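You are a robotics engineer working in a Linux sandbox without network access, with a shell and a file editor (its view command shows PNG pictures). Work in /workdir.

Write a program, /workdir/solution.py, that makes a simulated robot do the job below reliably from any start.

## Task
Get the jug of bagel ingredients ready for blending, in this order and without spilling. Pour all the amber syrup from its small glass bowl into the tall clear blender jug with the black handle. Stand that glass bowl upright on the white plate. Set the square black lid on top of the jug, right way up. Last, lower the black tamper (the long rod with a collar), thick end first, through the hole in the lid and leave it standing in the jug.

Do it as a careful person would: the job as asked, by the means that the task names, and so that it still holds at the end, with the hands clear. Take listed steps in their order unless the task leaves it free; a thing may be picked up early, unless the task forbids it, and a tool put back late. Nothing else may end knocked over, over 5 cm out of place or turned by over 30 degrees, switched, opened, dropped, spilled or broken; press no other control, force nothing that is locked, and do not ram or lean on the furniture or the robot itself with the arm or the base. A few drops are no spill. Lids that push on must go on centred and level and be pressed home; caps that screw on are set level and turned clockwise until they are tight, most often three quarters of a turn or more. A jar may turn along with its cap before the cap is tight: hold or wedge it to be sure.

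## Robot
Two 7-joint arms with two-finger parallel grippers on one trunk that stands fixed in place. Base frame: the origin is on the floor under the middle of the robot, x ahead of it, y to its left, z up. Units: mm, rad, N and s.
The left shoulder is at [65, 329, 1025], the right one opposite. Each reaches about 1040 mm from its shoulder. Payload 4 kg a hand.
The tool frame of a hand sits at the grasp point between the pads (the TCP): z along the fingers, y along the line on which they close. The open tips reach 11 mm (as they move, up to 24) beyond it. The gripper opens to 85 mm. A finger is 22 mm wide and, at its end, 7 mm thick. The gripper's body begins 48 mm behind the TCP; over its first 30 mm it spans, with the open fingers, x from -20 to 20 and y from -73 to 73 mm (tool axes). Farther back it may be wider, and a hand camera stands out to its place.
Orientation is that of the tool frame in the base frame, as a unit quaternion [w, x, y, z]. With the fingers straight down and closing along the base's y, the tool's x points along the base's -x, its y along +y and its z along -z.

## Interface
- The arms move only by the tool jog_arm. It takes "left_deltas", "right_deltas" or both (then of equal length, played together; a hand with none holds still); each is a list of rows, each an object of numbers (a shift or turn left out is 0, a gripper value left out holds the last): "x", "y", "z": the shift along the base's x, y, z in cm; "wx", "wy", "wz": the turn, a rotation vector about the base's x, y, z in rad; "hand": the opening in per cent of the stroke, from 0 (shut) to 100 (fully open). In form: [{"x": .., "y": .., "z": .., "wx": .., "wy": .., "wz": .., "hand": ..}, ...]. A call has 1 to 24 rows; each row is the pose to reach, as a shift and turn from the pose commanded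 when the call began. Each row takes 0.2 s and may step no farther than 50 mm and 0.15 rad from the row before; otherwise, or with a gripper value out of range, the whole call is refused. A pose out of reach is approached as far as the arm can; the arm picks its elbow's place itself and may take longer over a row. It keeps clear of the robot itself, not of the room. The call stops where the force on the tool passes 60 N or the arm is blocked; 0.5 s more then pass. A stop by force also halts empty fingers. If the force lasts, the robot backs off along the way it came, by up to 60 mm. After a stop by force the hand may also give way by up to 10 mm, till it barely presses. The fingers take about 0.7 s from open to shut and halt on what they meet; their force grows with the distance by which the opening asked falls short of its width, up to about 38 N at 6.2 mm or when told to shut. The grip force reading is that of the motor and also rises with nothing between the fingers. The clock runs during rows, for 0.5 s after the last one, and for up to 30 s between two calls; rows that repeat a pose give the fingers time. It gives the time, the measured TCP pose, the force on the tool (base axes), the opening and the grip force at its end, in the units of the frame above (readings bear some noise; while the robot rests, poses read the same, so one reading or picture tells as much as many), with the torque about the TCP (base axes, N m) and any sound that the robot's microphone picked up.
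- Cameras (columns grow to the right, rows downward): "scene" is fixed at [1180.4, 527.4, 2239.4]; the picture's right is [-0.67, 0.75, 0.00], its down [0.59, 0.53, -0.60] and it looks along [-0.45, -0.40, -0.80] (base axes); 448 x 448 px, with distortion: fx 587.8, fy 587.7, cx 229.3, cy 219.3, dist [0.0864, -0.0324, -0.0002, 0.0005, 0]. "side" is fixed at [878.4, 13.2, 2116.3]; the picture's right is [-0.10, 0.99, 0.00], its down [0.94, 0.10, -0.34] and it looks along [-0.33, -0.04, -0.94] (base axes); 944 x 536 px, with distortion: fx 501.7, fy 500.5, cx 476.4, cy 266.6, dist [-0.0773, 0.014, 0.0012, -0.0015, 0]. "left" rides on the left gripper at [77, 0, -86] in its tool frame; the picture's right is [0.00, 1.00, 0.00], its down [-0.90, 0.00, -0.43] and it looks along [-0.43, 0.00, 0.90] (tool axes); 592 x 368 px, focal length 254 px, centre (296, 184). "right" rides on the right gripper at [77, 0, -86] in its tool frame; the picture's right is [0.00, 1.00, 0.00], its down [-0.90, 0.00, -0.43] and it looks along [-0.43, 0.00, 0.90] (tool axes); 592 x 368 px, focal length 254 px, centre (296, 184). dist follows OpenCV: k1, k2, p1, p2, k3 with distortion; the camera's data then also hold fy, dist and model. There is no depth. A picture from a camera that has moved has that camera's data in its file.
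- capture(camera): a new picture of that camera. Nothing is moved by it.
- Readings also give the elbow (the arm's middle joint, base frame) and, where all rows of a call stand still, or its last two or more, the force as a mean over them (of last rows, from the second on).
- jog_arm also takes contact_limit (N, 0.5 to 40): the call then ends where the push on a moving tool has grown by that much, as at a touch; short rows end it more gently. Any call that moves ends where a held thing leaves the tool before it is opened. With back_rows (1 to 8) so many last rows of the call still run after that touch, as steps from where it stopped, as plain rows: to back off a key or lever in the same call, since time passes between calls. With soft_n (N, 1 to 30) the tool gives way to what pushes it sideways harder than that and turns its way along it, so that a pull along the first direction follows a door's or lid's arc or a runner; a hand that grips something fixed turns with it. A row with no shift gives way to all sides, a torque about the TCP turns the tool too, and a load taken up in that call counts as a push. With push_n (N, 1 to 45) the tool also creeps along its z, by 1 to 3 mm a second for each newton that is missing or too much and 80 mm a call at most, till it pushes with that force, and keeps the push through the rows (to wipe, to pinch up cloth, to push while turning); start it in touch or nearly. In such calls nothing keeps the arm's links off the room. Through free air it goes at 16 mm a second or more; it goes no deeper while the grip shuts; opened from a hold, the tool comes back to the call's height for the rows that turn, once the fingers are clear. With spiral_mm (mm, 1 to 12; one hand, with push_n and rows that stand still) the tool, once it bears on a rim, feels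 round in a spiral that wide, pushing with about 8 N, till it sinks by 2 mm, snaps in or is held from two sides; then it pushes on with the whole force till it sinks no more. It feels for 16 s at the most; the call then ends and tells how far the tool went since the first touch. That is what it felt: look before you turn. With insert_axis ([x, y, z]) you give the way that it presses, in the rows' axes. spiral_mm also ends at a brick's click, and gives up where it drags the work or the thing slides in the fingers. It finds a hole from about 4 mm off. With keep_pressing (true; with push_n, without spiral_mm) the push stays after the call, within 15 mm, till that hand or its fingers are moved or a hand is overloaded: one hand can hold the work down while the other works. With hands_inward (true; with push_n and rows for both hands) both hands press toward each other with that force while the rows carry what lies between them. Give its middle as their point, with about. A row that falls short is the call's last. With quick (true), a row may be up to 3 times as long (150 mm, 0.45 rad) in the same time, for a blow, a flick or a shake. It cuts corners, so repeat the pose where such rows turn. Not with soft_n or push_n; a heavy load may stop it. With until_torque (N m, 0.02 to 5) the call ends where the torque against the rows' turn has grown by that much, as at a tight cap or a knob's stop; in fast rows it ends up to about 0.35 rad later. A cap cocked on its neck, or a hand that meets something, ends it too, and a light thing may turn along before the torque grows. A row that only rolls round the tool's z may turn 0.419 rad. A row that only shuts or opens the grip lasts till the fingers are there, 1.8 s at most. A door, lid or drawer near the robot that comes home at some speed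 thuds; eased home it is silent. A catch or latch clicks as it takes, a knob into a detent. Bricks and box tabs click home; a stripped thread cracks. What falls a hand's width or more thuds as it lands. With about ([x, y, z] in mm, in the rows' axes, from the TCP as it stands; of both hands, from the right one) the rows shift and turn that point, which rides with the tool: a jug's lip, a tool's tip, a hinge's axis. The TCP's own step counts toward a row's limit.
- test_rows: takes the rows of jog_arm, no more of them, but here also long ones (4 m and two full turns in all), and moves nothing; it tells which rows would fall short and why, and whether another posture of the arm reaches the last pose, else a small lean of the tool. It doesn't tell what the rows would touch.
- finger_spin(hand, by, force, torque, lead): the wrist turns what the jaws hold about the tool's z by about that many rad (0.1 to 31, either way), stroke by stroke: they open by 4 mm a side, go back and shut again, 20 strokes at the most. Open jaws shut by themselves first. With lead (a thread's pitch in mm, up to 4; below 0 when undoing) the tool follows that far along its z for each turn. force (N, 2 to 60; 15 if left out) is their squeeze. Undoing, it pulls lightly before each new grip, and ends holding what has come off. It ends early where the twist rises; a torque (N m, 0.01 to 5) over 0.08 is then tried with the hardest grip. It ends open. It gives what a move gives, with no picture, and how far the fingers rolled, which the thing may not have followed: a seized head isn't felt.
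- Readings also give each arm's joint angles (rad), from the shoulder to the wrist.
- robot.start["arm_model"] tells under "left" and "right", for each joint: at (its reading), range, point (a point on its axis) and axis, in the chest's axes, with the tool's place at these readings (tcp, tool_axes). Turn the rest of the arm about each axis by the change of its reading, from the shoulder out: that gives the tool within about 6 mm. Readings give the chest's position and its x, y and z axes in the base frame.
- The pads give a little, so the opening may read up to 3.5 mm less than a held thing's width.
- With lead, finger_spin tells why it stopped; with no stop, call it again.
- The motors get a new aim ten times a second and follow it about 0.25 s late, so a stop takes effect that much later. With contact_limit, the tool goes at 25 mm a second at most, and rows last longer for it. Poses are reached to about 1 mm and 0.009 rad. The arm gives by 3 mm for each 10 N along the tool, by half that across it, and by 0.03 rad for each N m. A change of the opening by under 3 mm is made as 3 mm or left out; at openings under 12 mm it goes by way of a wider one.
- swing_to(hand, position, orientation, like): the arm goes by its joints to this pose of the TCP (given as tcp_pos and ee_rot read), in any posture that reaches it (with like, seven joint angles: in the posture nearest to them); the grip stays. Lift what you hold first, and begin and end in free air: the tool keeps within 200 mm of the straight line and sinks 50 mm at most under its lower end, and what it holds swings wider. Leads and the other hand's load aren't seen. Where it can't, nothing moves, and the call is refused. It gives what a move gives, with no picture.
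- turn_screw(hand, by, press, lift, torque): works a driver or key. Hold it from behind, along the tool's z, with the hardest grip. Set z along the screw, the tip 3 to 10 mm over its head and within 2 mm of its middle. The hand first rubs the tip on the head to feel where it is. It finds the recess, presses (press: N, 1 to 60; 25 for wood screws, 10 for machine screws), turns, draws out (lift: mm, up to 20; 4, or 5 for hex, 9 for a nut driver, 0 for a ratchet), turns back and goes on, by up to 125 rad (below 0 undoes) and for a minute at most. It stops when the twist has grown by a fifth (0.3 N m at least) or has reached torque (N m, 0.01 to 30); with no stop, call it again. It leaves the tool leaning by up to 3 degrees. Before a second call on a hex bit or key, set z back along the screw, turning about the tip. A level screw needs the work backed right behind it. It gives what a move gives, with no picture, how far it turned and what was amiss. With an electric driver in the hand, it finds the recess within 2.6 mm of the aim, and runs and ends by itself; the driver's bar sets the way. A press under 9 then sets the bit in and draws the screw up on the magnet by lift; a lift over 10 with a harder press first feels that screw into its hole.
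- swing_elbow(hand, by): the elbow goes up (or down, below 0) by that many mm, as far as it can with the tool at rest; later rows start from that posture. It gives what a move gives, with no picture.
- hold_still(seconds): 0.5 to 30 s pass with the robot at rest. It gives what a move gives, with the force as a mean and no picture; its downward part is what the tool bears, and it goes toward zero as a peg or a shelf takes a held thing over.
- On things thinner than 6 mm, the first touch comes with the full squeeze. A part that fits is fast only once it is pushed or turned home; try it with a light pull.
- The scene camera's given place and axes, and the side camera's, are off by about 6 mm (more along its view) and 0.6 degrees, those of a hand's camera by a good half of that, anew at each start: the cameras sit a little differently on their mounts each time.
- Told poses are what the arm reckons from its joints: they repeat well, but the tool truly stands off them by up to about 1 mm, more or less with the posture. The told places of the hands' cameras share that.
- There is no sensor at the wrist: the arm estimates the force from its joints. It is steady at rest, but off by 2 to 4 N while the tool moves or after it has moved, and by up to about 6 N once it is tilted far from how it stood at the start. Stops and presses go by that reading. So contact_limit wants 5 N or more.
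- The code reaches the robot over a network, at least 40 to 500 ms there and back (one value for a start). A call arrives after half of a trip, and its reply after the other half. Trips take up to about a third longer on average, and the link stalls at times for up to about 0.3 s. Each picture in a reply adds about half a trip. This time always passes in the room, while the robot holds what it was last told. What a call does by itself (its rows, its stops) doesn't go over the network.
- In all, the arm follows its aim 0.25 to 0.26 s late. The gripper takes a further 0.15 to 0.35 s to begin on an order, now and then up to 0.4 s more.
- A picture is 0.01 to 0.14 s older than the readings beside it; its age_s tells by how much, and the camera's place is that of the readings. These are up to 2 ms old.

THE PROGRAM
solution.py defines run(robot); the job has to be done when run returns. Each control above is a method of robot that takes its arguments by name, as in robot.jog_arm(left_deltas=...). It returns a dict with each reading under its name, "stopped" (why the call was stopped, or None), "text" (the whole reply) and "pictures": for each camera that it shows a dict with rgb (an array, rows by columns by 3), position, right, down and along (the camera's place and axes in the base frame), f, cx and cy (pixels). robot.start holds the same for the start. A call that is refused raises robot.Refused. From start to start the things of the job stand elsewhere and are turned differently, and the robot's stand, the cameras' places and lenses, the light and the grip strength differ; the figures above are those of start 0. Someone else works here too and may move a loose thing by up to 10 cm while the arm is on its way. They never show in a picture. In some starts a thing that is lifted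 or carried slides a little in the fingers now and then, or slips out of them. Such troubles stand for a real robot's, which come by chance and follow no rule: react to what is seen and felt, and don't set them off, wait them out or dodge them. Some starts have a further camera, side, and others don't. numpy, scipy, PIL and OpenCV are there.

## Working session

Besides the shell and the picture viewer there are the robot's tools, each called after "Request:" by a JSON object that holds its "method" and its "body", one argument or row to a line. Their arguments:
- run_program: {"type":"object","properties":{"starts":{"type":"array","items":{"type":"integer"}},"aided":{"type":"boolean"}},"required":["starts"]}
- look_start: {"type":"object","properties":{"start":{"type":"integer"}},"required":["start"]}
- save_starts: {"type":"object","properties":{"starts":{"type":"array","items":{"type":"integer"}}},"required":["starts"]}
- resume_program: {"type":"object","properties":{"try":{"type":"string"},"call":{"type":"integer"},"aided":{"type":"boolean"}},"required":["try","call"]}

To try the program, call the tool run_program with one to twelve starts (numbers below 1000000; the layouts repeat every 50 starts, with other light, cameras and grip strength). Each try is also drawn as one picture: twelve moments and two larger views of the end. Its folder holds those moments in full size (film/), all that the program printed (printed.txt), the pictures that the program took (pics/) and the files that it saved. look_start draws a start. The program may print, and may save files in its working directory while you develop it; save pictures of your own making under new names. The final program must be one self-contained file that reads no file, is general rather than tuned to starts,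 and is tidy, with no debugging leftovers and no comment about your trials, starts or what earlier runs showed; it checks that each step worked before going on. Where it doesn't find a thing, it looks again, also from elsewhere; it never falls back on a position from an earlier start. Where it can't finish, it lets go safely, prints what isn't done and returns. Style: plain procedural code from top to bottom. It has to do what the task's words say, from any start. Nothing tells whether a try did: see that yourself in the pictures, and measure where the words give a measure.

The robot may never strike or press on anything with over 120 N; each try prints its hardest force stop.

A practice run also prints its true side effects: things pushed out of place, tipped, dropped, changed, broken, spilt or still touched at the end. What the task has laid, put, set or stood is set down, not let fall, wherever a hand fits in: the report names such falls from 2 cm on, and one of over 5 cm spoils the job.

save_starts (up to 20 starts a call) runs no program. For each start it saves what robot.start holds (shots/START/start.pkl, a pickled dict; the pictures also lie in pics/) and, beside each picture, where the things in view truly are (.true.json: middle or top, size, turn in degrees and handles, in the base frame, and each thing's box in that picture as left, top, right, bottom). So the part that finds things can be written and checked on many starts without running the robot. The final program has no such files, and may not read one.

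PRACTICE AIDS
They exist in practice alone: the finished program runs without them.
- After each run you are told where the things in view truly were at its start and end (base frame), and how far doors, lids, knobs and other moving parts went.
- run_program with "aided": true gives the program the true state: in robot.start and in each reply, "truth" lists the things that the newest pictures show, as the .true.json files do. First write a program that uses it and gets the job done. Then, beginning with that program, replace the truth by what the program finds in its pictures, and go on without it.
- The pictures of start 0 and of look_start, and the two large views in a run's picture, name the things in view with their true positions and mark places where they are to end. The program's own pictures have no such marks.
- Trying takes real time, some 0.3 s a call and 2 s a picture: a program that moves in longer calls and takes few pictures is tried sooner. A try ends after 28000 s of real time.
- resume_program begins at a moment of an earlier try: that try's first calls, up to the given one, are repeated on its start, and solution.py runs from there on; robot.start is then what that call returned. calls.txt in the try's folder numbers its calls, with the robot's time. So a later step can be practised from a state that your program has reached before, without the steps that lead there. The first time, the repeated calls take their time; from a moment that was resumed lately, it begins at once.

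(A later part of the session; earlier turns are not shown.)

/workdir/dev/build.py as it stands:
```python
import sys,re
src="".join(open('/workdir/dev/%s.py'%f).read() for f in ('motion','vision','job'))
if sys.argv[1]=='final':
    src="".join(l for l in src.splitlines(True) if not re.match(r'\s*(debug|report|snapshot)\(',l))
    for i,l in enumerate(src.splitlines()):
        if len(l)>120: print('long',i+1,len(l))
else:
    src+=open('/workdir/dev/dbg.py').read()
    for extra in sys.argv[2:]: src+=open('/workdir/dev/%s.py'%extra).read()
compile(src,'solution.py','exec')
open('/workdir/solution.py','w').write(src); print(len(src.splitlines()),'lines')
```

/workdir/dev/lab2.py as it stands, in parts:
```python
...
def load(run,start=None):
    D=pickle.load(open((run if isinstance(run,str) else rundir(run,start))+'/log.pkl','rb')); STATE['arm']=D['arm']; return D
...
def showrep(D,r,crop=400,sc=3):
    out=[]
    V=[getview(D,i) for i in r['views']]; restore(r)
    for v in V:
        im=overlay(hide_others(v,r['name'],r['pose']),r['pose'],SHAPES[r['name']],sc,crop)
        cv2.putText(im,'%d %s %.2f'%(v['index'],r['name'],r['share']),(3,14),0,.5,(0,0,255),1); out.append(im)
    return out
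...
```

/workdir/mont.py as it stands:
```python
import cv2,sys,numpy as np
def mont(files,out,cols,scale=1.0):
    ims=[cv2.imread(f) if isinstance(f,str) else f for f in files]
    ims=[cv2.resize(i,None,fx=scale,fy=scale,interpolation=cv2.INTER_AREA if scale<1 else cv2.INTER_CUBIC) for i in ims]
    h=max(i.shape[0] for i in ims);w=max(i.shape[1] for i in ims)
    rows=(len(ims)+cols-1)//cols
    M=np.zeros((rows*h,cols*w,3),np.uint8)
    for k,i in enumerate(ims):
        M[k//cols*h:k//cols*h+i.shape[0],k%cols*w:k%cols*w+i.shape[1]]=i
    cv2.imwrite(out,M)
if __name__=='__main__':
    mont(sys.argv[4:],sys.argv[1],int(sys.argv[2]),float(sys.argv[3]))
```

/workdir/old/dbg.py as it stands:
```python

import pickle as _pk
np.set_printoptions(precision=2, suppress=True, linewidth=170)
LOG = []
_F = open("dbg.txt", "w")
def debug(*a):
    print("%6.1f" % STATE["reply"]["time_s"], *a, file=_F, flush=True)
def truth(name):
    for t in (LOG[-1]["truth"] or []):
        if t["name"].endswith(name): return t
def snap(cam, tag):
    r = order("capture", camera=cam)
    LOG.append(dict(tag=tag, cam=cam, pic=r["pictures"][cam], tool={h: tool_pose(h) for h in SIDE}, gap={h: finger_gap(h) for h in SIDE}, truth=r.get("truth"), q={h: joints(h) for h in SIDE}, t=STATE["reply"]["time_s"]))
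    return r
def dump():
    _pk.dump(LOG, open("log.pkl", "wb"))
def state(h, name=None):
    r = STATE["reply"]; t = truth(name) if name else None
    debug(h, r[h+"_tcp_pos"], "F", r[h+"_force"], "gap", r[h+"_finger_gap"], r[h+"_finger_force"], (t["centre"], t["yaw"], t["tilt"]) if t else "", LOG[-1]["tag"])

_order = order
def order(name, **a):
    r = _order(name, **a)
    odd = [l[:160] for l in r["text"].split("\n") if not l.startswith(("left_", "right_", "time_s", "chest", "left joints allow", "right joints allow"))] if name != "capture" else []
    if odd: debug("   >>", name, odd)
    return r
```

View /workdir/v/a.png

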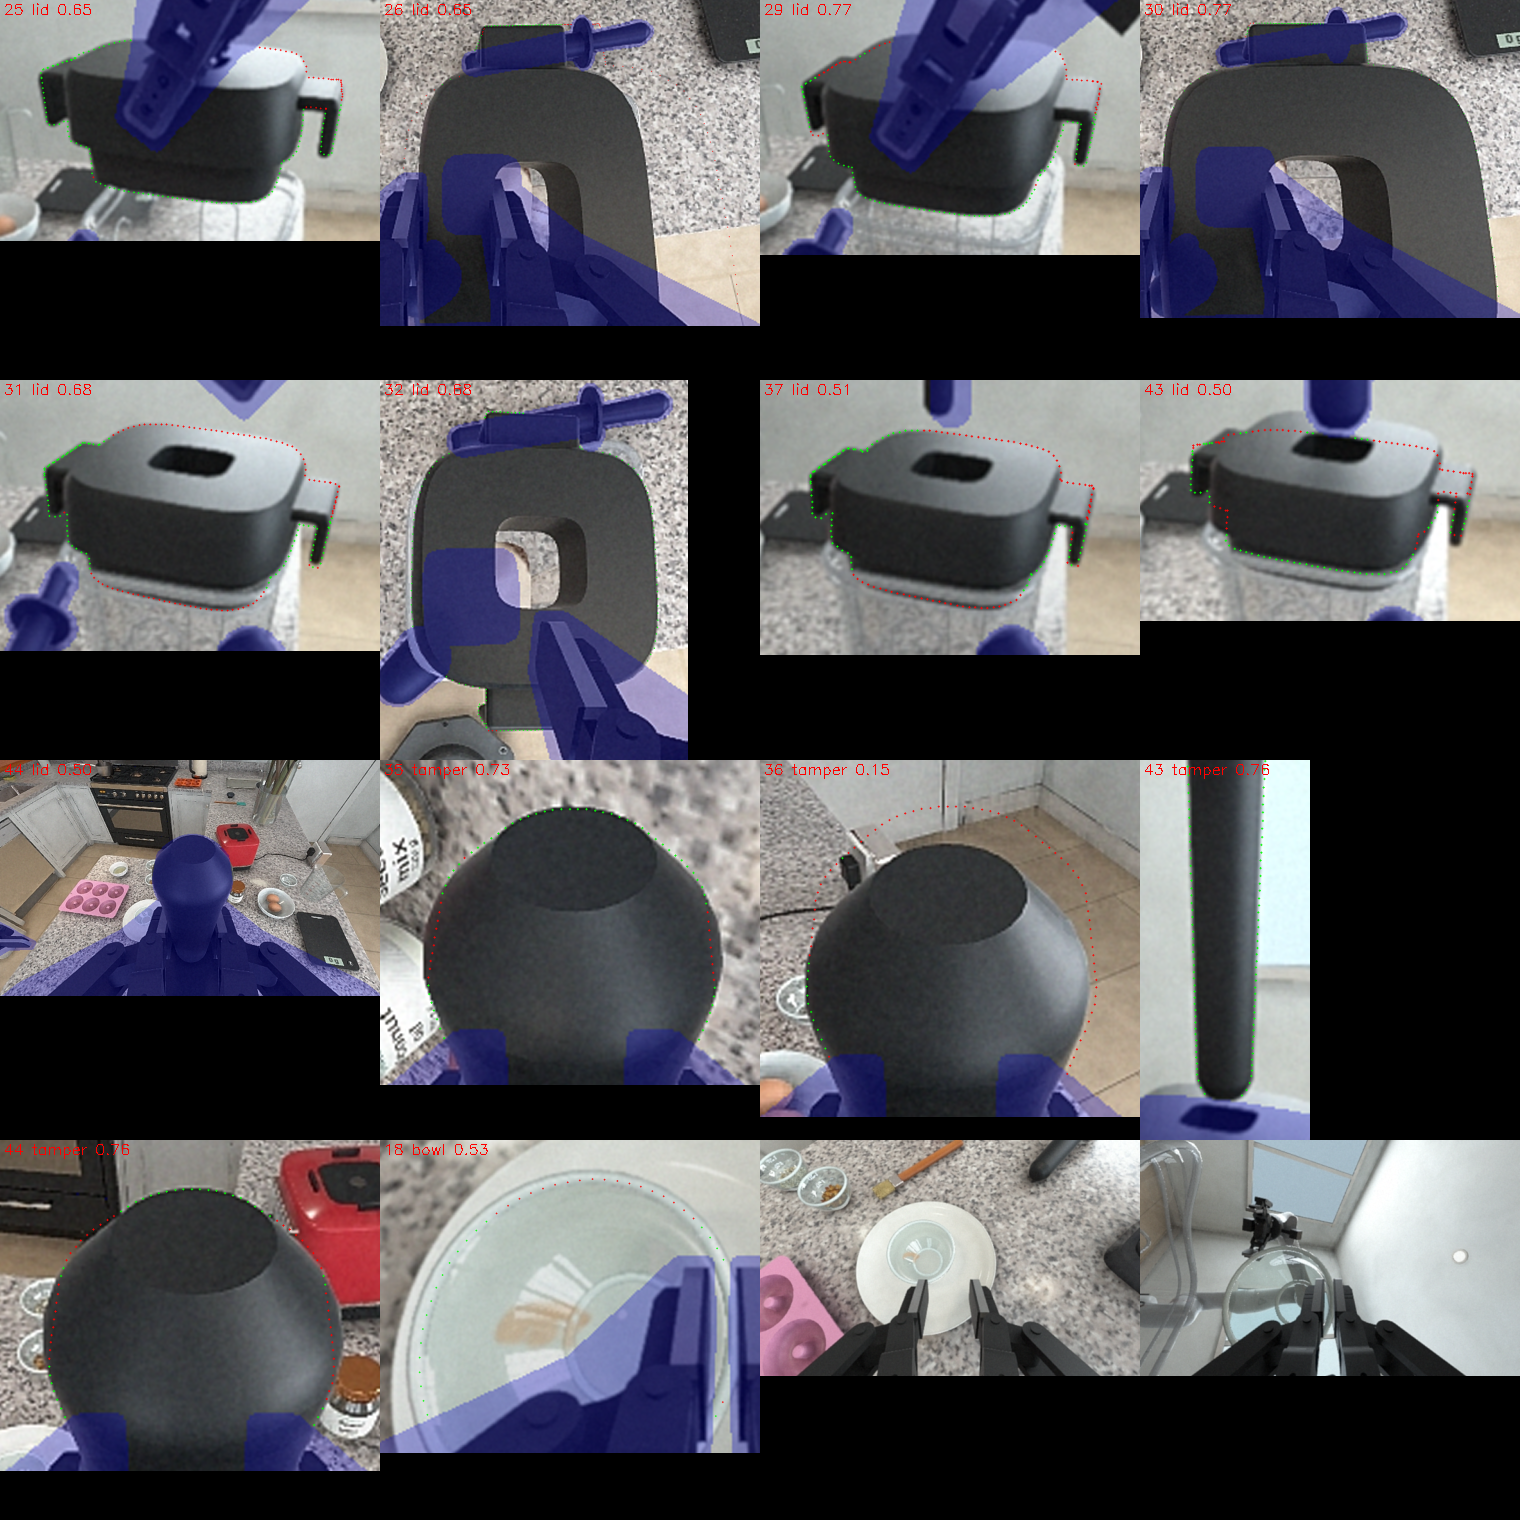

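```bash
cd /workdir; python - <<'EOF'
exec(open('/workdir/dev/lab2.py').read())
D=load(11,1); ims=[]
for i in (10,12,15,16,18):
    ims.append(cv2.resize(D['log'][i]['pic']['rgb'][130:330,130:350,::-1],None,fx=2,fy=2,interpolation=cv2.INTER_CUBIC))
ims.append(cv2.resize(D['log'][19]['pic']['rgb'][110:230,200:332,::-1],None,fx=3.33,fy=3.33,interpolation=cv2.INTER_CUBIC))
mont(ims,'v/a.png',3)
EOF
```

```text
(no output)
```

View /workdir/v/a.png

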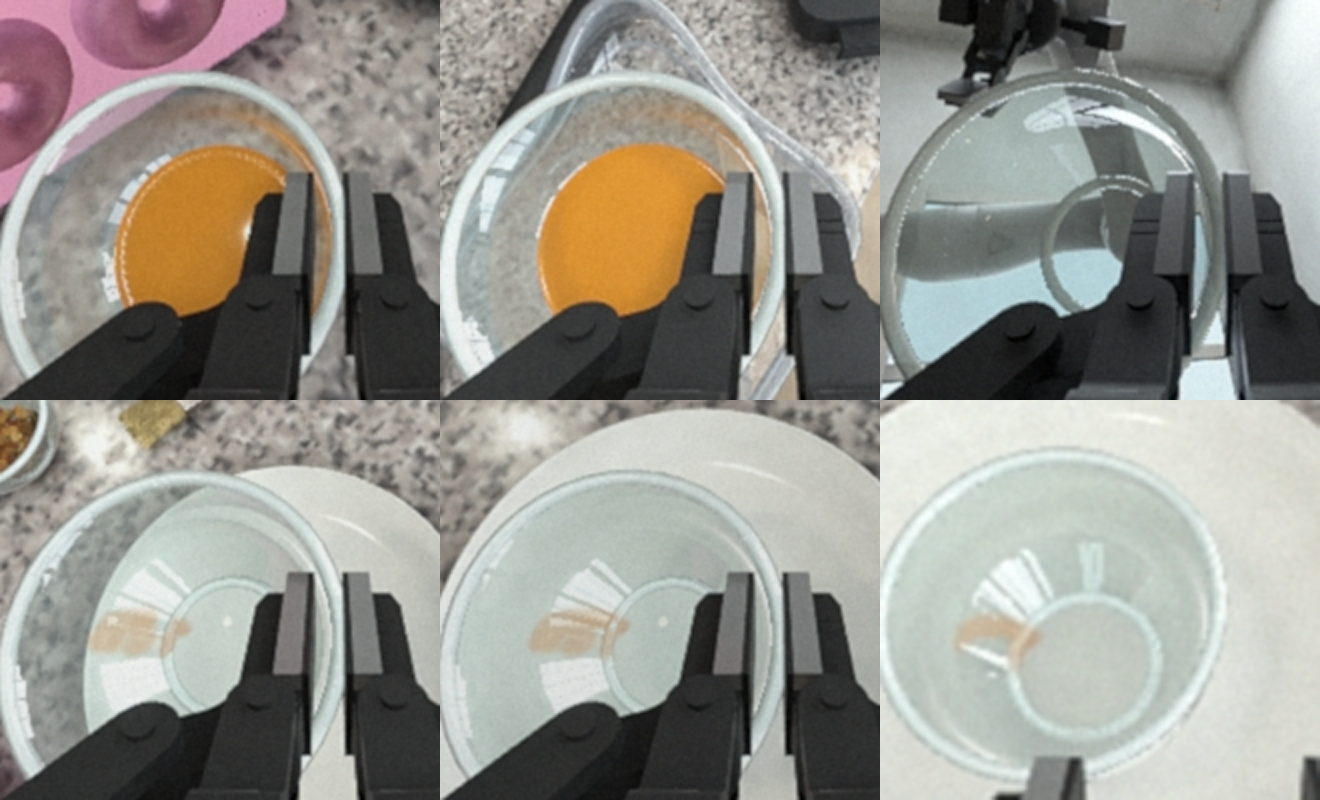

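```bash
cd /workdir; python dev/build.py dev
```

```text
1298 lines
```

Request:
{"method": "run_program", "body": {
  "starts": [0,2,3,4,5,6,7,8],
  "aided": true
}}

```text
start 0: the program ran to its end; ended at 223 s after 99 calls; force stops 0; side effects: none; picture: runs/012_start0/film.png
truly, at the start (base frame, mm): glass syrup bowl middle [618.0, 162.0, 935.0], turned 173.0 degrees; blender jug middle [601.0, -29.0, 1055.0], turned 143.0 degrees; side plate middle [830.0, 170.0, 920.0], turned -90.0 degrees; blender lid middle [675.0, -261.0, 942.0], turned -91.0 degrees; blender tamper middle [805.0, -207.0, 944.0], turned -142.0 degrees
truly, at the end (base frame, mm): glass syrup bowl middle [830.0, 170.0, 941.0], turned 178.0 degrees; blender jug middle [601.0, -29.0, 1055.0], turned 143.0 degrees; side plate middle [830.0, 170.0, 920.0], turned -90.0 degrees; blender lid middle [575.0, -29.0, 1212.0], turned -128.0 degrees; blender tamper middle [769.0, -205.0, 945.0], turned -10.0 degrees; egg middle [970.0, -392.0, 936.0], turned 167.0 degrees; egg bowl middle [985.0, -390.0, 935.0], turned -90.0 degrees; lid middle [1010.0, -215.0, 1004.0], turned -90.0 degrees; seed mix jar middle [1010.0, -215.0, 959.0], turned -90.0 degrees; egg middle [1017.0, -392.0, 936.0], turned 167.0 degrees; kitchen scale middle [860.0, -570.0, 919.0], turned -90.0 degrees; kitchen scale tare button middle [774.0, -625.0, 929.0], slid to -0.0 (shut 0.0, open 2.0); lid middle [1010.0, -100.0, 1029.0], turned -90.0 degrees; coconut oil jar middle [1010.0, -100.0, 971.0], turned -90.0 degrees; glass weighing bowl middle [1140.0, -485.0, 929.0], turned -90.0 degrees; measuring jug middle [1080.0, -600.0, 982.0], turned -150.0 degrees
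truly, parts that move: baking unit top drawer slides from 0 (shut) to 380 (open) mm: 0 at the start, 0 to 0 on the way, 0 at the end; kitchen scale tare button slides from 0 (shut) to 2 (open) mm: -0 at the start, -0 to -0 on the way, -0 at the end
Not done: lowering the tamper through the lid (the tamper does not go through the lid).

start 2: the program ran to its end; ended at 259 s after 117 calls; force stops 0; side effects: none; picture: runs/012_start2/film.png
truly, at the start (base frame, mm): glass syrup bowl middle [607.0, 295.0, 935.0], turned 151.0 degrees; blender jug middle [581.0, -22.0, 1055.0], turned -170.0 degrees; side plate middle [830.0, 170.0, 920.0], turned -90.0 degrees; blender lid middle [587.0, -289.0, 942.0], turned 62.0 degrees; blender tamper middle [805.0, -207.0, 944.0], turned -142.0 degrees
truly, at the end (base frame, mm): glass syrup bowl middle [831.0, 160.0, 941.0], turned 126.0 degrees; blender jug middle [581.0, -22.0, 1055.0], turned -170.0 degrees; side plate middle [830.0, 170.0, 920.0], turned -90.0 degrees; blender lid middle [565.0, -46.0, 1212.0], turned 9.0 degrees; blender tamper middle [824.0, -205.0, 944.0], turned -137.0 degrees; egg middle [970.0, -392.0, 936.0], turned 167.0 degrees; bowl cupboard drawer middle [709.0, -375.0, 734.0], slid to 0.0 (shut 0.0, open 380.0); egg bowl middle [985.0, -390.0, 935.0], turned -90.0 degrees; kitchen scale middle [860.0, -570.0, 919.0], turned -90.0 degrees; lid middle [1010.0, -215.0, 1004.0], turned -90.0 degrees; seed mix jar middle [1010.0, -215.0, 959.0], turned -90.0 degrees; egg middle [1017.0, -392.0, 936.0], turned 167.0 degrees; kitchen scale tare button middle [774.0, -625.0, 929.0], slid to -0.0 (shut 0.0, open 2.0); coconut oil jar middle [1010.0, -100.0,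 971.0], turned -90.0 degrees; lid middle [1010.0, -100.0, 1029.0], turned -90.0 degrees; glass weighing bowl middle [1140.0, -485.0, 929.0], turned -90.0 degrees
truly, parts that move: baking unit top drawer slides from 0 (shut) to 380 (open) mm: 0 at the start, 0 to 0 on the way, 0 at the end; kitchen scale tare button slides from 0 (shut) to 2 (open) mm: -0 at the start, -0 to -0 on the way, -0 at the end; bowl cupboard drawer slides from 0 (shut) to 380 (open) mm: 0 at the start, 0 to 0 on the way, 0 at the end
Not done: lowering the tamper through the lid (the tamper does not go through the lid).

start 3: the program ran to its end; ended at 115 s after 52 calls; force stops 0; side effects: none; picture: runs/012_start3/film.png
truly, at the start (base frame, mm): glass syrup bowl middle [651.0, 424.0, 935.0], turned -120.0 degrees; blender jug middle [609.0, -27.0, 1055.0], turned 173.0 degrees; side plate middle [830.0, 170.0, 920.0], turned -90.0 degrees; blender lid middle [585.0, -334.0, 942.0], turned 163.0 degrees; blender tamper middle [805.0, -207.0, 944.0], turned -142.0 degrees
truly, at the end (base frame, mm): glass syrup bowl middle [652.0, 425.0, 935.0], turned -132.0 degrees; blender jug middle [609.0, -27.0, 1055.0], turned 173.0 degrees; side plate middle [830.0, 170.0, 920.0], turned -90.0 degrees; blender lid middle [585.0, -334.0, 942.0], turned 163.0 degrees; blender tamper middle [805.0, -207.0, 944.0], turned -142.0 degrees; pink ring mould middle [900.0, 444.0, 923.0], turned -90.0 degrees; baking unit top drawer middle [709.0, 250.0, 723.0], slid to 0.0 (shut 0.0, open 380.0)
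truly, parts that move: baking unit top drawer slides from 0 (shut) to 380 (open) mm: 0 at the start, 0 to 0 on the way, 0 at the end
Not done: pouring the syrup, standing the bowl on the plate, setting the lid on the jug, lowering the tamper through the lid (the bowl does not run empty).

start 4: the program ran to its end; ended at 211 s after 90 calls; force stops 0; side effects: none; picture: runs/012_start4/film.png
truly, at the start (base frame, mm): glass syrup bowl middle [635.0, 231.0, 935.0], turned 126.0 degrees; blender jug middle [588.0, 14.0, 1055.0], turned 90.0 degrees; side plate middle [830.0, 270.0, 920.0], turned -90.0 degrees; blender lid middle [606.0, -288.0, 942.0], turned 112.0 degrees; blender tamper middle [805.0, -107.0, 944.0], turned -142.0 degrees
truly, at the end (base frame, mm): glass syrup bowl middle [829.0, 270.0, 941.0], turned 136.0 degrees; blender jug middle [588.0, 14.0, 1055.0], turned 90.0 degrees; side plate middle [830.0, 270.0, 920.0], turned -90.0 degrees; blender lid middle [608.0, -287.0, 942.0], turned 111.0 degrees; blender tamper middle [805.0, -107.0, 944.0], turned -142.0 degrees; bowl cupboard drawer middle [709.0, -275.0, 734.0], slid to 0.0 (shut 0.0, open 380.0); kitchen scale tare button middle [774.0, -525.0, 929.0], slid to -0.0 (shut 0.0, open 2.0); kitchen scale middle [860.0, -470.0, 919.0], turned -90.0 degrees; egg middle [970.0, -292.0, 936.0], turned 167.0 degrees
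truly, parts that move: kitchen scale tare button slides from 0 (shut) to 2 (open) mm: -0 at the start, -0 to -0 on the way, -0 at the end; baking unit top drawer slides from 0 (shut) to 380 (open) mm: 0 at the start, 0 to 0 on the way, 0 at the end; bowl cupboard drawer slides from 0 (shut) to 380 (open) mm: 0 at the start, 0 to 0 on the way, 0 at the end
Not done: setting the lid on the jug, lowering the tamper through the lid (the lid does not go into the rim).

start 5: the program ran to its end; ended at 249 s after 118 calls; force stops 0; side effects: none; picture: runs/012_start5/film.png
truly, at the start (base frame, mm): glass syrup bowl middle [536.0, 267.0, 935.0], turned -83.0 degrees; blender jug middle [573.0, -111.0, 1055.0], turned 89.0 degrees; side plate middle [830.0, 70.0, 920.0], turned -90.0 degrees; blender lid middle [556.0, -458.0, 942.0], turned -14.0 degrees; blender tamper middle [805.0, -307.0, 944.0], turned -142.0 degrees
truly, at the end (base frame, mm): glass syrup bowl middle [830.0, 69.0, 941.0], turned -71.0 degrees; blender jug middle [573.0, -111.0, 1055.0], turned 89.0 degrees; side plate middle [830.0, 70.0, 920.0], turned -90.0 degrees; blender lid middle [554.0, -96.0, 1212.0], turned -1.0 degrees; blender tamper middle [558.0, -100.0, 1201.0], turned -36.0 degrees
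truly, parts that move: baking unit top drawer slides from 0 (shut) to 380 (open) mm: 0 at the start, 0 to 0 on the way, 0 at the end; kitchen scale tare button slides from 0 (shut) to 2 (open) mm: -0 at the start, -0 to -0 on the way, -0 at the end; bowl cupboard drawer slides from 0 (shut) to 380 (open) mm: 0 at the start, 0 to 0 on the way, 0 at the end
Done.

start 6: the program ran to its end; ended at 125 s after 60 calls; force stops 0; side effects: none; picture: runs/012_start6/film.png
truly, at the start (base frame, mm): glass syrup bowl middle [536.0, 256.0, 935.0], turned 147.0 degrees; blender jug middle [589.0, 90.0, 1055.0], turned 178.0 degrees; side plate middle [780.0, 320.0, 920.0], turned -90.0 degrees; blender lid middle [544.0, -199.0, 942.0], turned 169.0 degrees; blender tamper middle [755.0, -57.0, 944.0], turned -142.0 degrees; kitchen scale tare button middle [724.0, -475.0, 929.0], slid to -0.0 (shut 0.0, open 2.0)
truly, at the end (base frame, mm): glass syrup bowl middle [537.0, 256.0, 935.0], turned 145.0 degrees; blender jug middle [589.0, 90.0, 1055.0], turned 178.0 degrees; side plate middle [780.0, 320.0, 920.0], turned -90.0 degrees; blender lid middle [544.0, -199.0, 942.0], turned 169.0 degrees; blender tamper middle [755.0, -57.0, 944.0], turned -142.0 degrees
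truly, parts that move: kitchen scale tare button slides from 0 (shut) to 2 (open) mm: -0 at the start, -0 to -0 on the way, -0 at the end
Not done: pouring the syrup, standing the bowl on the plate, setting the lid on the jug, lowering the tamper through the lid (the bowl does not run empty).

start 7: the program ran to its end; ended at 283 s after 132 calls; force stops 0; side effects: none; picture: runs/012_start7/film.png
truly, at the start (base frame, mm): glass syrup bowl middle [571.0, 343.0, 935.0], turned -139.0 degrees; blender jug middle [536.0, -38.0, 1055.0], turned -15.0 degrees; side plate middle [780.0, 220.0, 920.0], turned -90.0 degrees; blender lid middle [530.0, -253.0, 942.0], turned 91.0 degrees; blender tamper middle [755.0, -157.0, 944.0], turned -142.0 degrees
truly, at the end (base frame, mm): glass syrup bowl middle [782.0, 219.0, 941.0], turned -155.0 degrees; blender jug middle [537.0, -38.0, 1055.0], turned -14.0 degrees; side plate middle [780.0, 220.0, 920.0], turned -90.0 degrees; blender lid middle [557.0, -28.0, 1212.0], turned -15.0 degrees; blender tamper middle [557.0, -32.0, 1201.0], turned -15.0 degrees
truly, parts that move: kitchen scale tare button slides from 0 (shut) to 2 (open) mm: -0 at the start, -0 to -0 on the way, -0 at the end
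Done.

start 8: the program ran to its end; ended at 247 s after 117 calls; force stops 0; side effects: none; picture: runs/012_start8/film.png
truly, at the start (base frame, mm): glass syrup bowl middle [567.0, 205.0, 935.0], turned 18.0 degrees; blender jug middle [544.0, -23.0, 1055.0], turned 18.0 degrees; side plate middle [780.0, 220.0, 920.0], turned -90.0 degrees; blender lid middle [535.0, -303.0, 942.0], turned -112.0 degrees; blender tamper middle [755.0, -157.0, 944.0], turned -142.0 degrees
truly, at the end (base frame, mm): glass syrup bowl middle [775.0, 218.0, 941.0], turned 50.0 degrees; blender jug middle [544.0, -23.0, 1055.0], turned 18.0 degrees; side plate middle [780.0, 220.0, 920.0], turned -90.0 degrees; blender lid middle [557.0, 3.0, 1212.0], turned -163.0 degrees; blender tamper middle [556.0, 1.0, 1201.0], turned -13.0 degrees
truly, parts that move: kitchen scale tare button slides from 0 (shut) to 2 (open) mm: -0 at the start, -0 to -0 on the way, -0 at the end
Done.
```

```bash
cd /workdir; cat > dev/d.sh <<'EOF'
# d.sh run start [from-pattern] [n lines]
f=$(ls -d /workdir/runs/$(printf %03d $1)_start$2)/dbg.txt
sed -n "/${3:-pouring}/,\$p" $f | grep -v candidate | sed 's/  */ /g; s/\[ /[/g; s/ \]/]/g' | cut -c1-150 | head -${4:-200}
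EOF
grep -h -E "TRUE MOVE|SLIP|swung" runs/012*/dbg.txt | wc -l; grep -E "TRUE MOVE|SLIP|swung" runs/012*/dbg.txt | cut -c6-140; echo; bash dev/d.sh 12 3 pouring 22; echo; bash dev/d.sh 12 6 pouring 22; echo;  bash dev/d.sh 12 4 "setting the lid" 26
```

```text
16
012_start0/dbg.txt:  13.7 #6 swung left [-0.29 -0.27  0.09  1.59 -0.54  1.33  0.89]
012_start0/dbg.txt:  32.2 #13 swung right [-0.3  -0.27  0.08  1.59 -0.55  1.33  0.89]
012_start0/dbg.txt: 169.5 #69    TRUE MOVE lid [576.0, -31.0, 1216.0] [575.0, -29.0, 1211.0] -128.0 3
012_start0/dbg.txt: 220.5 #98    TRUE MOVE tamper [805.0, -206.0, 945.0] [817.0, -206.0, 945.0] -157.0 83
012_start0/dbg.txt: 222.7 #99    TRUE MOVE tamper [817.0, -206.0, 945.0] [770.0, -205.0, 945.0] -10.0 83
012_start2/dbg.txt:  14.0 #6 swung left [-0.29 -0.28  0.1   1.61 -0.56  1.32  0.89]
012_start2/dbg.txt:  32.6 #13 swung right [-0.31 -0.27  0.07  1.59 -0.55  1.33  0.88]
012_start2/dbg.txt: 148.2 #51    TRUE MOVE bowl [831.0, 166.0, 944.0] [831.0, 160.0, 941.0] 126.0 0
012_start2/dbg.txt: 192.1 #77    TRUE MOVE lid [565.0, -43.0, 1218.0] [565.0, -46.0, 1212.0] 9.0 3
012_start2/dbg.txt: 256.9 #116    TRUE MOVE tamper [804.0, -207.0, 945.0] [824.0, -205.0, 944.0] -137.0 83
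012_start5/dbg.txt:  13.6 #6 swung left [-0.28 -0.28  0.09  1.6  -0.53  1.32  0.87]
012_start5/dbg.txt:  32.0 #13 swung right [-0.3  -0.27  0.09  1.6  -0.56  1.33  0.89]
012_start5/dbg.txt: 215.8 #97 swung left [-0.31 -0.28  0.09  1.6  -0.56  1.33  0.9 ]
012_start8/dbg.txt: 124.0 #45    TRUE MOVE bowl [779.0, 217.0, 944.0] [775.0, 218.0, 941.0] 50.0 0
012_start8/dbg.txt: 135.3 #51    TRUE MOVE lid [535.0, -303.0, 942.0] [564.0, -370.0, 942.0] -113.0 0
012_start8/dbg.txt: 243.6 #114    TRUE MOVE tamper [556.0, 4.0, 1204.0] [556.0, 1.0, 1201.0] -13.0 2

 22.8 #12 == pouring the syrup
 22.8 #12 travel right 6 2.5 7 8 [545.53 -296.1 1227.24]
 35.0 #13 travel left 4 1.7 9 10 [556.6 428.89 1042.65]
 37.8 #15 locate bowl [651. 423.9 934.7] share 1.00 [8] err [0. -0.1 -0.3] tilt 0/0
 40.1 #17 locate bowl [651.2 424.1 934.2] share 1.00 [9] err [0.2 0.1 -0.8] tilt 0/0
 47.1 #20 gripped bowl 8.2 33.7
 49.3 #22 loose bowl [650.2 421.6 993.7] share 1.00 [10] err [0.2 -0.4 -1.3] tilt 1/1
 49.3 #23 locate jug [606.9 -26.2 1053.4] share 0.47 [11] err [-2.1 0.8 -1.6] tilt 0/0 yaw 2.5
 49.3 #23 travel right 0 2.3 3 3 [420. -310. 1280.]
 53.8 #26 find jug [608.9 -27.5 1054.2] share 0.58 [12, 13] err [-0.1 -0.5 -0.8] tilt 0/0 yaw 0.5
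 53.8 #26 travel right 6 2.6 7 8 [545.59 -296.8 1227.85]
 60.8 #28 locate jug [606.7 -27. 1054.] share 0.46 [14] err [-2.3 -0. -1.] tilt 0/0 yaw 2.5
 60.8 #28 travel right 0 2.3 3 3 [420. -310. 1280.]
 64.7 #31 find jug [609.3 -27.4 1054.4] share 0.62 [15, 16] err [0.3 -0.4 -0.6] tilt 0/0 yaw 0.7
 64.7 #31 travel right 6 2.6 7 8 [546.03 -296.79 1227.97]
 71.1 #33 locate jug [606.9 -26.8 1054.1] share 0.44 [17] err [-2.1 0.2 -0.9] tilt 0/0 yaw 2.6
 71.1 #33 travel right 0 2.3 3 3 [420. -310. 1280.]
 75.0 #36 find jug [609.8 -27.4 1054.4] share 0.69 [18, 19] err [0.8 -0.4 -0.6] tilt 0/0 yaw 1.1
 75.0 #36 travel right 6 2.6 7 8 [546.62 -296.86 1228.01]
 81.5 #38 locate jug [606.6 -26.8 1054.2] share 0.41 [20] err [-2.4 0.2 -0.8] tilt 0/0 yaw 2.9
 81.5 #38 travel right 0 2.3 3 3 [420. -310. 1280.]
 85.4 #41 find jug [608.6 -27.5 1054.3] share 0.59 [21, 22] err [-0.4 -0.5 -0.7] tilt 0/0 yaw 0.3

 20.8 #12 == pouring the syrup
 20.8 #12 travel right 6 1.5 6 8 [526.03 -180.6 1227.88]
 32.5 #13 travel left 2 1.9 6 10 [461.45 313.06 1043.29]
 35.0 #15 locate bowl [536. 256.2 936.4] share 1.00 [8] err [-0. 0.2 1.4] tilt 0/0
 37.0 #17 locate bowl [536.1 256.1 936.7] share 1.00 [9] err [0.1 0.1 1.7] tilt 0/0
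 43.3 #20 gripped bowl 7.5 24.1
 45.4 #22 loose bowl [534.6 254. 996.2] share 1.00 [10] err [-0.4 0. 2.2] tilt 1/1
 45.4 #23 locate jug [588.7 90.2 1054.6] share 0.46 [11] err [-0.3 0.2 -0.4] tilt 0/0 yaw 0.6
 45.4 #23 travel right 0 1.4 3 3 [420. -310. 1280.]
 49.1 #26 find jug [589.2 90.1 1055.] share 0.69 [12, 13] err [0.2 0.1 0.] tilt 0/0 yaw -1.0
 49.1 #26 travel right 6 1.5 6 8 [526.91 -180.43 1228.61]
 55.2 #28 locate jug [588.6 89.4 1055.1] share 0.49 [14] err [-0.4 -0.6 0.1] tilt 0/0 yaw 0.5
 55.2 #28 travel right 0 1.4 3 3 [420. -310. 1280.]
 58.7 #31 find jug [589.4 90.1 1054.8] share 0.68 [15, 16] err [0.4 0.1 -0.2] tilt 0/0 yaw -1.0
 58.7 #31 travel right 6 1.5 6 8 [527.07 -180.38 1228.45]
 64.7 #33 locate jug [588.7 89.7 1055.] share 0.50 [17] err [-0.3 -0.3 -0.] tilt 0/0 yaw 0.6
 64.7 #33 travel left 2 9.6 11 11 [532.93 51.45 1284.8]
 72.7 #36 loose bowl [563.4 67.1 1252.5] share 0.72 [18] err [-0.6 0.1 2.5] tilt 8/8
 72.7 #37 locate jug [588.6 89.6 1055.1] share 0.49 [19] err [-0.4 -0.4 0.1] tilt 0/0 yaw 0.7
 72.7 #37 travel right 0 1.4 3 3 [420. -310. 1280.]
 76.5 #40 find jug [588.3 90. 1054.4] share 0.70 [20, 21] err [-0.7 0. -0.6] tilt 0/0 yaw 0.0
 76.5 #40 travel right 6 1.5 6 8 [526.19 -180.77 1228.02]

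 116.3 #46 == setting the lid on the jug
 116.3 #46 travel left 6 1.5 7 8 [526.27 284.39 1267.23]
 119.2 #47 travel right 10 13.5 4 12 [544.53 -245.1 1061.46]
 125.9 #49 locate lid [606.6 -289. 942.8] share 0.93 [20] err [0.6 -1. 0.8] tilt 0/0 yaw -0.6
 127.5 #51 locate lid [606. -289. 943.] share 0.97 [21] err [0. -1. 1.] tilt 0/0 yaw -0.6
 133.3 #54 gripped lid 26.2 34.9
 135.3 #56 locate jug [588.9 13.4 1053.4] share 0.46 [22] err [0.9 -0.6 -1.6] tilt 0/0 yaw -0.5
 135.3 #56 travel left 0 1.3 3 3 [420. 310. 1280.]
 138.3 #59 find jug [791.8 -422.6 1054.6] share 0.62 [23, 24] err [203.8 -436.6 -0.4] tilt 0/0 yaw -2.5
 138.3 #59 travel left 7 4.8 2 8 [762.64 -174.16 1228.52]
 145.7 #61 locate jug [793.7 -208.7 1054.5] share 0.40 [25] err [205.7 -222.7 -0.5] tilt 0/0 yaw -65.3
 145.7 #61 travel left 0 2.9 3 3 [420. 310. 1280.]
 150.1 #64 find jug [587.6 14.2 1054.3] share 0.61 [26, 27] err [-0.4 0.2 -0.7] tilt 0/0 yaw 0.4
 150.1 #64 travel left 6 1.4 7 8 [526. 285.44 1267.94]
 156.4 #66 locate jug [588.4 13.8 1054.1] share 0.44 [28] err [0.4 -0.2 -0.9] tilt 0/0 yaw -1.3
 156.4 #66 travel left 0 1.3 3 3 [420. 310. 1280.]
 159.6 #69 find jug [791.6 -422.6 1054.7] share 0.59 [29, 30] err [203.6 -436.6 -0.3] tilt 0/0 yaw -2.5
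 159.6 #69 travel left 7 4.8 2 8 [762.43 -174.17 1228.63]
 166.8 #71 locate jug [827.2 -456. 1054.5] share 0.34 [31] err [239.2 -470. -0.5] tilt 0/0 yaw -0.9
 166.8 #71 travel left 0 2.9 3 3 [420. 310. 1280.]
 171.9 #74 find jug [791.9 -422.6 1054.6] share 0.60 [32, 33] err [203.9 -436.6 -0.4] tilt 0/0 yaw -2.5
 171.9 #74 travel left 7 4.9 2 8 [762.75 -174.15 1228.56]
 178.4 #76 locate jug [827. -456.4 1054.5] share 0.32 [34] err [239. -470.4 -0.5] tilt 0/0 yaw -0.8
 178.4 #76 travel left 0 3.0 3 3 [420. 310. 1280.]
 182.8 #79 find jug [791.4 -422.5 1054.7] share 0.58 [35, 36] err [203.4 -436.5 -0.3] tilt 0/0 yaw -2.6
 182.8 #79 travel left 7 4.9 2 8 [762.29 -174.15 1228.58]
```

```bash
cd /workdir; cat > dev/rep.py <<'EOF'
# rep.py cols crop run/start/name:view,name:view ... 
exec(open('/workdir/dev/lab2.py').read())
crop=int(sys.argv[2]); ims=[]
for a in sys.argv[3:]:
  run,start,ks=a.split('/'); D=load(int(run),start)
  for k in ks.split(','):
    n,i=k.split(':'); i=int(i)
    if n=='raw':
        im=D['log'][i]['pic']['rgb'][...,::-1]; f=crop/max(im.shape); ims.append(cv2.resize(im,None,fx=f,fy=f,interpolation=cv2.INTER_AREA)); continue
    r=[r for r in D['reports'] if r['name']==n and i in r['views']][-1]
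    ims.append(showrep(D,r,crop)[r['views'].index(i)])
mont(ims,'/workdir/v/a.png',int(sys.argv[1]))
EOF
python dev/rep.py 4 370 12/3/jug:11,jug:12,jug:13,jug:7 12/6/jug:11,jug:12,jug:13 12/4/jug:22,jug:24,jug:26,jug:27,jug:11
```

```text
(no output)
```

View /workdir/v/a.png

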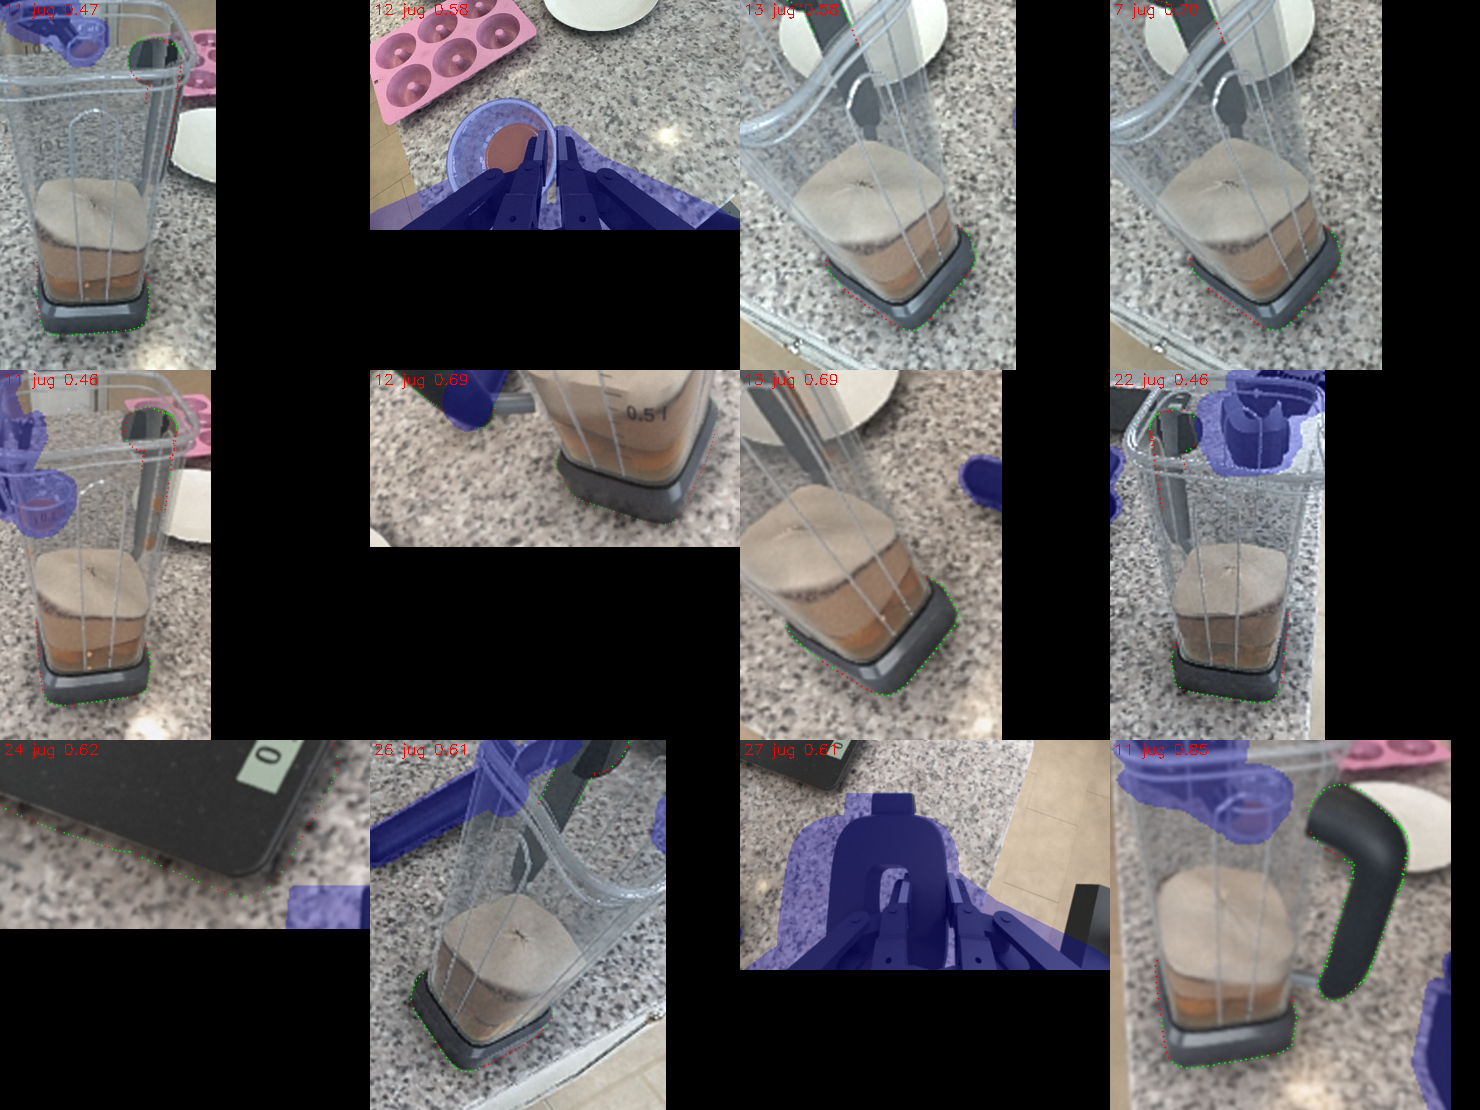

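```bash
cd /workdir; bash dev/d.sh 12 0 "setting the lid" 42 | grep -v "locate jug"; echo; bash dev/d.sh 12 2 "standing the bowl" 62 | grep -v "locate jug"
```

```text
 134.3 #48 == setting the lid on the jug
 134.3 #48 travel left 6 1.2 8 8 [531.37 221.01 1269.]
 137.5 #49 travel right 2 11.1 3 12 [630.43 -338.61 1055.73]
 140.3 #51 locate lid [674.4 -262.1 943.3] share 0.91 [20] err [-0.6 -1.1 1.3] tilt 0/0 yaw -0.0
 142.3 #53 locate lid [674.6 -261.7 943.] share 0.95 [21] err [-0.4 -0.7 1.] tilt 0/0 yaw 0.0
 148.6 #56 gripped lid 26.5 34.2
 150.7 #58 travel right 0 12.9 1 4 [539.73 -7.77 1293.34]
 158.7 #62 loose lid [576.9 -31. 1254.2] share 0.94 [23, 24] err [-0.1 -0. 1.2] tilt 2/2 yaw 0.0
 158.7 #62 lid off [1.61 -1.51 37.85] [-0.05 -1.88 -1.09]
 161.0 #65 loose lid [575.8 -30.6 1239.4] share 0.90 [25, 26] err [-0.2 0.4 1.4] tilt 0/0 yaw -0.8
 161.0 #65 lid off [0.3 -0.34 23.1] [-0.39 0.02 0.19]
 166.3 #67 >> jog_arm ['stopped in row 15 (rig: the force on the tool changed by as much as']
 167.6 #68 short right stopped in row 15 [6.22 -0.11 -6.51]
 167.6 #68 lowered 1.11 [-3.5, 1.8, 0.4]
 169.5 #69 TRUE MOVE lid [576.0, -31.0, 1216.0] [575.0, -29.0, 1211.0] -128.0 3
 171.8 #72 loose lid [573.7 -29.9 1211.8] share 0.67 [27, 28] err [-1.3 -0.9 -0.2] tilt 2/3 yaw 0.2
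 171.8 #72 lid seat [-0.69 1.06 -4.43] [-1.88 0.66 0.19]
 171.8 #72 == lowering the tamper through the lid
 171.8 #72 travel left 6 0.8 6 8 [529.01 238.97 1305.03]
 174.0 #73 travel right 3 2.9 2 8 [749.57 -314.52 1042.55]
 178.9 #75 locate tamper [804.5 -206.6 945.3] share 0.87 [29] err [-0.5 0.4 1.3] tilt 83/83
 180.9 #77 locate tamper [804.2 -206.2 945.1] share 0.88 [30] err [-0.8 0.8 1.1] tilt 83/83
 187.6 #80 gripped tamper 28.4 37.7
 191.4 #83 loose tamper [806.2 -206.5 1045.3] share 0.62 [31] err [1.2 -0.5 2.3] tilt 83/83
 191.4 #83 travel right 34 1.9 36 36 [640.7 -400.12 1383.71]
 200.0 #86 loose tamper [639.6 -400.1 1308.2] share 0.55 [32] err [-9.4 2.9 -0.8] tilt 2/5
 200.0 #87 loose lid [574.7 -33.6 1218.5] share 0.46 [33] err [-0.3 -4.6 6.5] tilt 7/3 yaw -0.3
 200.0 #87 loose lid [574.7 -33.5 1218.5] share 0.46 [33] err [-0.3 -4.5 6.5] tilt 7/3 yaw -0.3
 200.0 #88 loose lid [574.6 -34.4 1218.1] share 0.47 [34] err [-0.4 -5.4 6.1] tilt 7/3 yaw -0.5
 200.0 #88 loose lid [574.5 -35. 1217.9] share 0.47 [34] err [-0.5 -6. 5.9] tilt 7/3 yaw -0.8
 200.0 #89 loose lid [574.6 -35.5 1217.6] share 0.47 [35] err [-0.4 -6.5 5.6] tilt 7/3 yaw -0.8
 200.0 #89 loose lid [574.6 -33.8 1218.4] share 0.47 [35] err [-0.4 -4.8 6.4] tilt 7/3 yaw -0.4
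 200.0 #90 loose lid [574.6 -34.7 1218.] share 0.48 [36] err [-0.4 -5.7 6.] tilt 7/3 yaw -0.6
 200.0 #90 loose lid [574.6 -34.8 1218.] share 0.48 [36] err [-0.4 -5.8 6.] tilt 7/3 yaw -0.6

 135.7 #44 == standing the bowl on the plate
 135.7 #44 travel left 0 3.0 17 32 [792.92 157.51 1071.36]
 135.7 #45 loose bowl [830.5 168.8 1043.1] share 0.88 [20] err [-0.5 0.8 1.1] tilt 2/0
 135.7 #45 locate plate [829.1 169. 921.1] share 0.75 [20] err [-0.9 -1. 1.1] tilt 0/0
 138.8 #47 loose bowl [828.2 171.9 979.9] share 0.51 [21] err [-0.8 2.9 2.9] tilt 10/1
 138.8 #47 locate plate [829.6 169.2 922.5] share 0.90 [21] err [-0.4 -0.8 2.5] tilt 0/0
 144.9 #49 >> jog_arm ['stopped in row 10 (lef: the force on the tool changed by as much as']
 146.3 #50 short left stopped in row 10 [7.46 -0.83 -6.41]
 146.3 #50 lowered 1.95 [-1.9, -0.6, -1.1]
 148.2 #51 TRUE MOVE bowl [831.0, 166.0, 944.0] [831.0, 160.0, 941.0] 126.0 0
 150.5 #53 == setting the lid on the jug
 150.5 #53 travel left 6 1.0 8 8 [521.51 210.59 1267.42]
 153.7 #54 travel right 5 7.7 6 12 [589.16 -377.59 1056.9]
 157.0 #56 locate lid [587.5 -290.1 942.6] share 0.92 [23] err [0.5 -1.1 0.6] tilt 0/0 yaw -0.4
 159.1 #58 locate lid [587.7 -289.6 942.] share 0.94 [24] err [0.7 -0.6 0.] tilt 0/0 yaw -0.3
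 165.6 #61 gripped lid 28.3 21.8
 167.7 #63 travel right 3 6.7 1 4 [570.01 -86.39 1291.52]
 175.2 #67 loose lid [569.9 -54.9 1254.9] share 0.56 [26, 27] err [3.9 -11.9 -3.1] tilt 13/0 yaw 8.3
 175.2 #67 lid off [1.99 -5.03 39.7] [13.18 -0.58 9.04]
 180.0 #70 loose lid [565.2 -31.6 1240.1] share 0.88 [28, 29] err [0.2 -0.6 0.1] tilt 12/13 yaw 1.2
 180.0 #70 lid off [-1.1 4.41 24.66] [-11.66 1.56 -9.36]
 183.6 #73 loose lid [566. -41.1 1236.6] share 0.84 [30, 31] err [0. -1.1 -0.4] tilt 1/1 yaw 0.5
 183.6 #73 lid off [0.63 1.23 20.24] [-0.53 -0.17 0.99]
 188.7 #75 >> jog_arm ['stopped in row 12 (rig: the force on the tool changed by as much as']
 190.0 #76 short right stopped in row 12 [6.24 0.79 -7.58]
 190.0 #76 lowered 1.59 [-1.1, -2.3, -1.6]
 192.1 #77 TRUE MOVE lid [565.0, -43.0, 1218.0] [565.0, -46.0, 1212.0] 9.0 3
 194.5 #80 loose lid [564.3 -46.1 1212.1] share 0.73 [32, 33] err [-0.7 -0.1 0.1] tilt 3/3 yaw 0.2
 194.5 #80 lid seat [-0.83 -2.29 -4.53] [1.81 -2.24 -0.36]
 194.5 #80 == lowering the tamper through the lid
 194.5 #80 travel left 6 0.6 6 8 [519.21 227.31 1305.46]
 196.9 #81 travel right 3 3.4 2 8 [749.8 -313.55 1042.18]
 201.7 #83 locate tamper [805.1 -205.2 944.9] share 0.92 [34] err [0.1 1.8 0.9] tilt 83/83
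 203.8 #85 locate tamper [805.2 -204.9 944.5] share 0.88 [35] err [0.2 2.1 0.5] tilt 83/83
 210.7 #88 gripped tamper 28.3 23.5
 214.5 #91 loose tamper [805.4 -205.3 1042.6] share 0.59 [36] err [-0.6 1.7 -1.4] tilt 82/83
 214.5 #91 travel right 27 1.9 33 36 [640.28 -299.26 1383.46]
 222.5 #94 loose tamper [639.9 -301.9 1309.8] share 0.15 [37] err [-0.1 -2.9 1.8] tilt 1/1
 222.5 #95 loose lid [566. -48.4 1215.9] share 0.55 [38] err [1. -2.4 3.9] tilt 11/3 yaw 0.9
 222.5 #95 loose lid [566.3 -50.2 1216.3] share 0.55 [38] err [1.3 -4.2 4.3] tilt 9/3 yaw 1.4
 222.5 #95 travel right 1 2.9 5 5 [566.65 -54.34 1506.4]
 227.6 #98 loose tamper [566.8 -55.1 1430.1] share 0.72 [39, 40] err [0.8 -1.1 -0.9] tilt 0/1
 227.6 #98 loose lid [566. -44.2 1214.] share 0.54 [39, 40] err [1. 1.8 2.] tilt 17/3 yaw 3.3
 227.6 #98 loose lid [566.3 -45.2 1213.6] share 0.54 [39, 40] err [1.3 0.8 1.6] tilt 16/3 yaw 3.4
 229.6 #100 loose lid [566. -43.9 1214.2] share 0.53 [41] err [1. 2.1 2.2] tilt 17/3 yaw 3.7
 229.6 #100 loose lid [566. -43.8 1214.3] share 0.51 [41] err [1. 2.2 2.3] tilt 17/3 yaw 3.8
 229.6 #100 travel right 1 1.9 5 5 [566.74 -51.73 1503.83]
 232.6 #103 loose tamper [567.4 -52.7 1427.1] share 0.74 [42, 43] err [1.4 -0.7 -0.9] tilt 0/1
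 232.6 #103 loose lid [565.9 -43.6 1214.4] share 0.50 [42, 43] err [0.9 2.4 2.4] tilt 17/3 yaw 4.1
 232.6 #103 loose lid [565.9 -43.6 1214.4] share 0.51 [42, 43] err [0.9 2.4 2.4] tilt 17/3 yaw 4.1
 232.6 #103 tamper off [0.47 0.05 34.6] [0.07 0. 0.19]
 235.3 #106 loose tamper [566.2 -51.1 1404.6] share 0.74 [44, 45] err [1.2 0.9 -0.4] tilt 0/0
 235.3 #106 loose lid [566. -43.2 1214.4] share 0.45 [44, 45] err [1. 2.8 2.4] tilt 17/3 yaw 4.6
```

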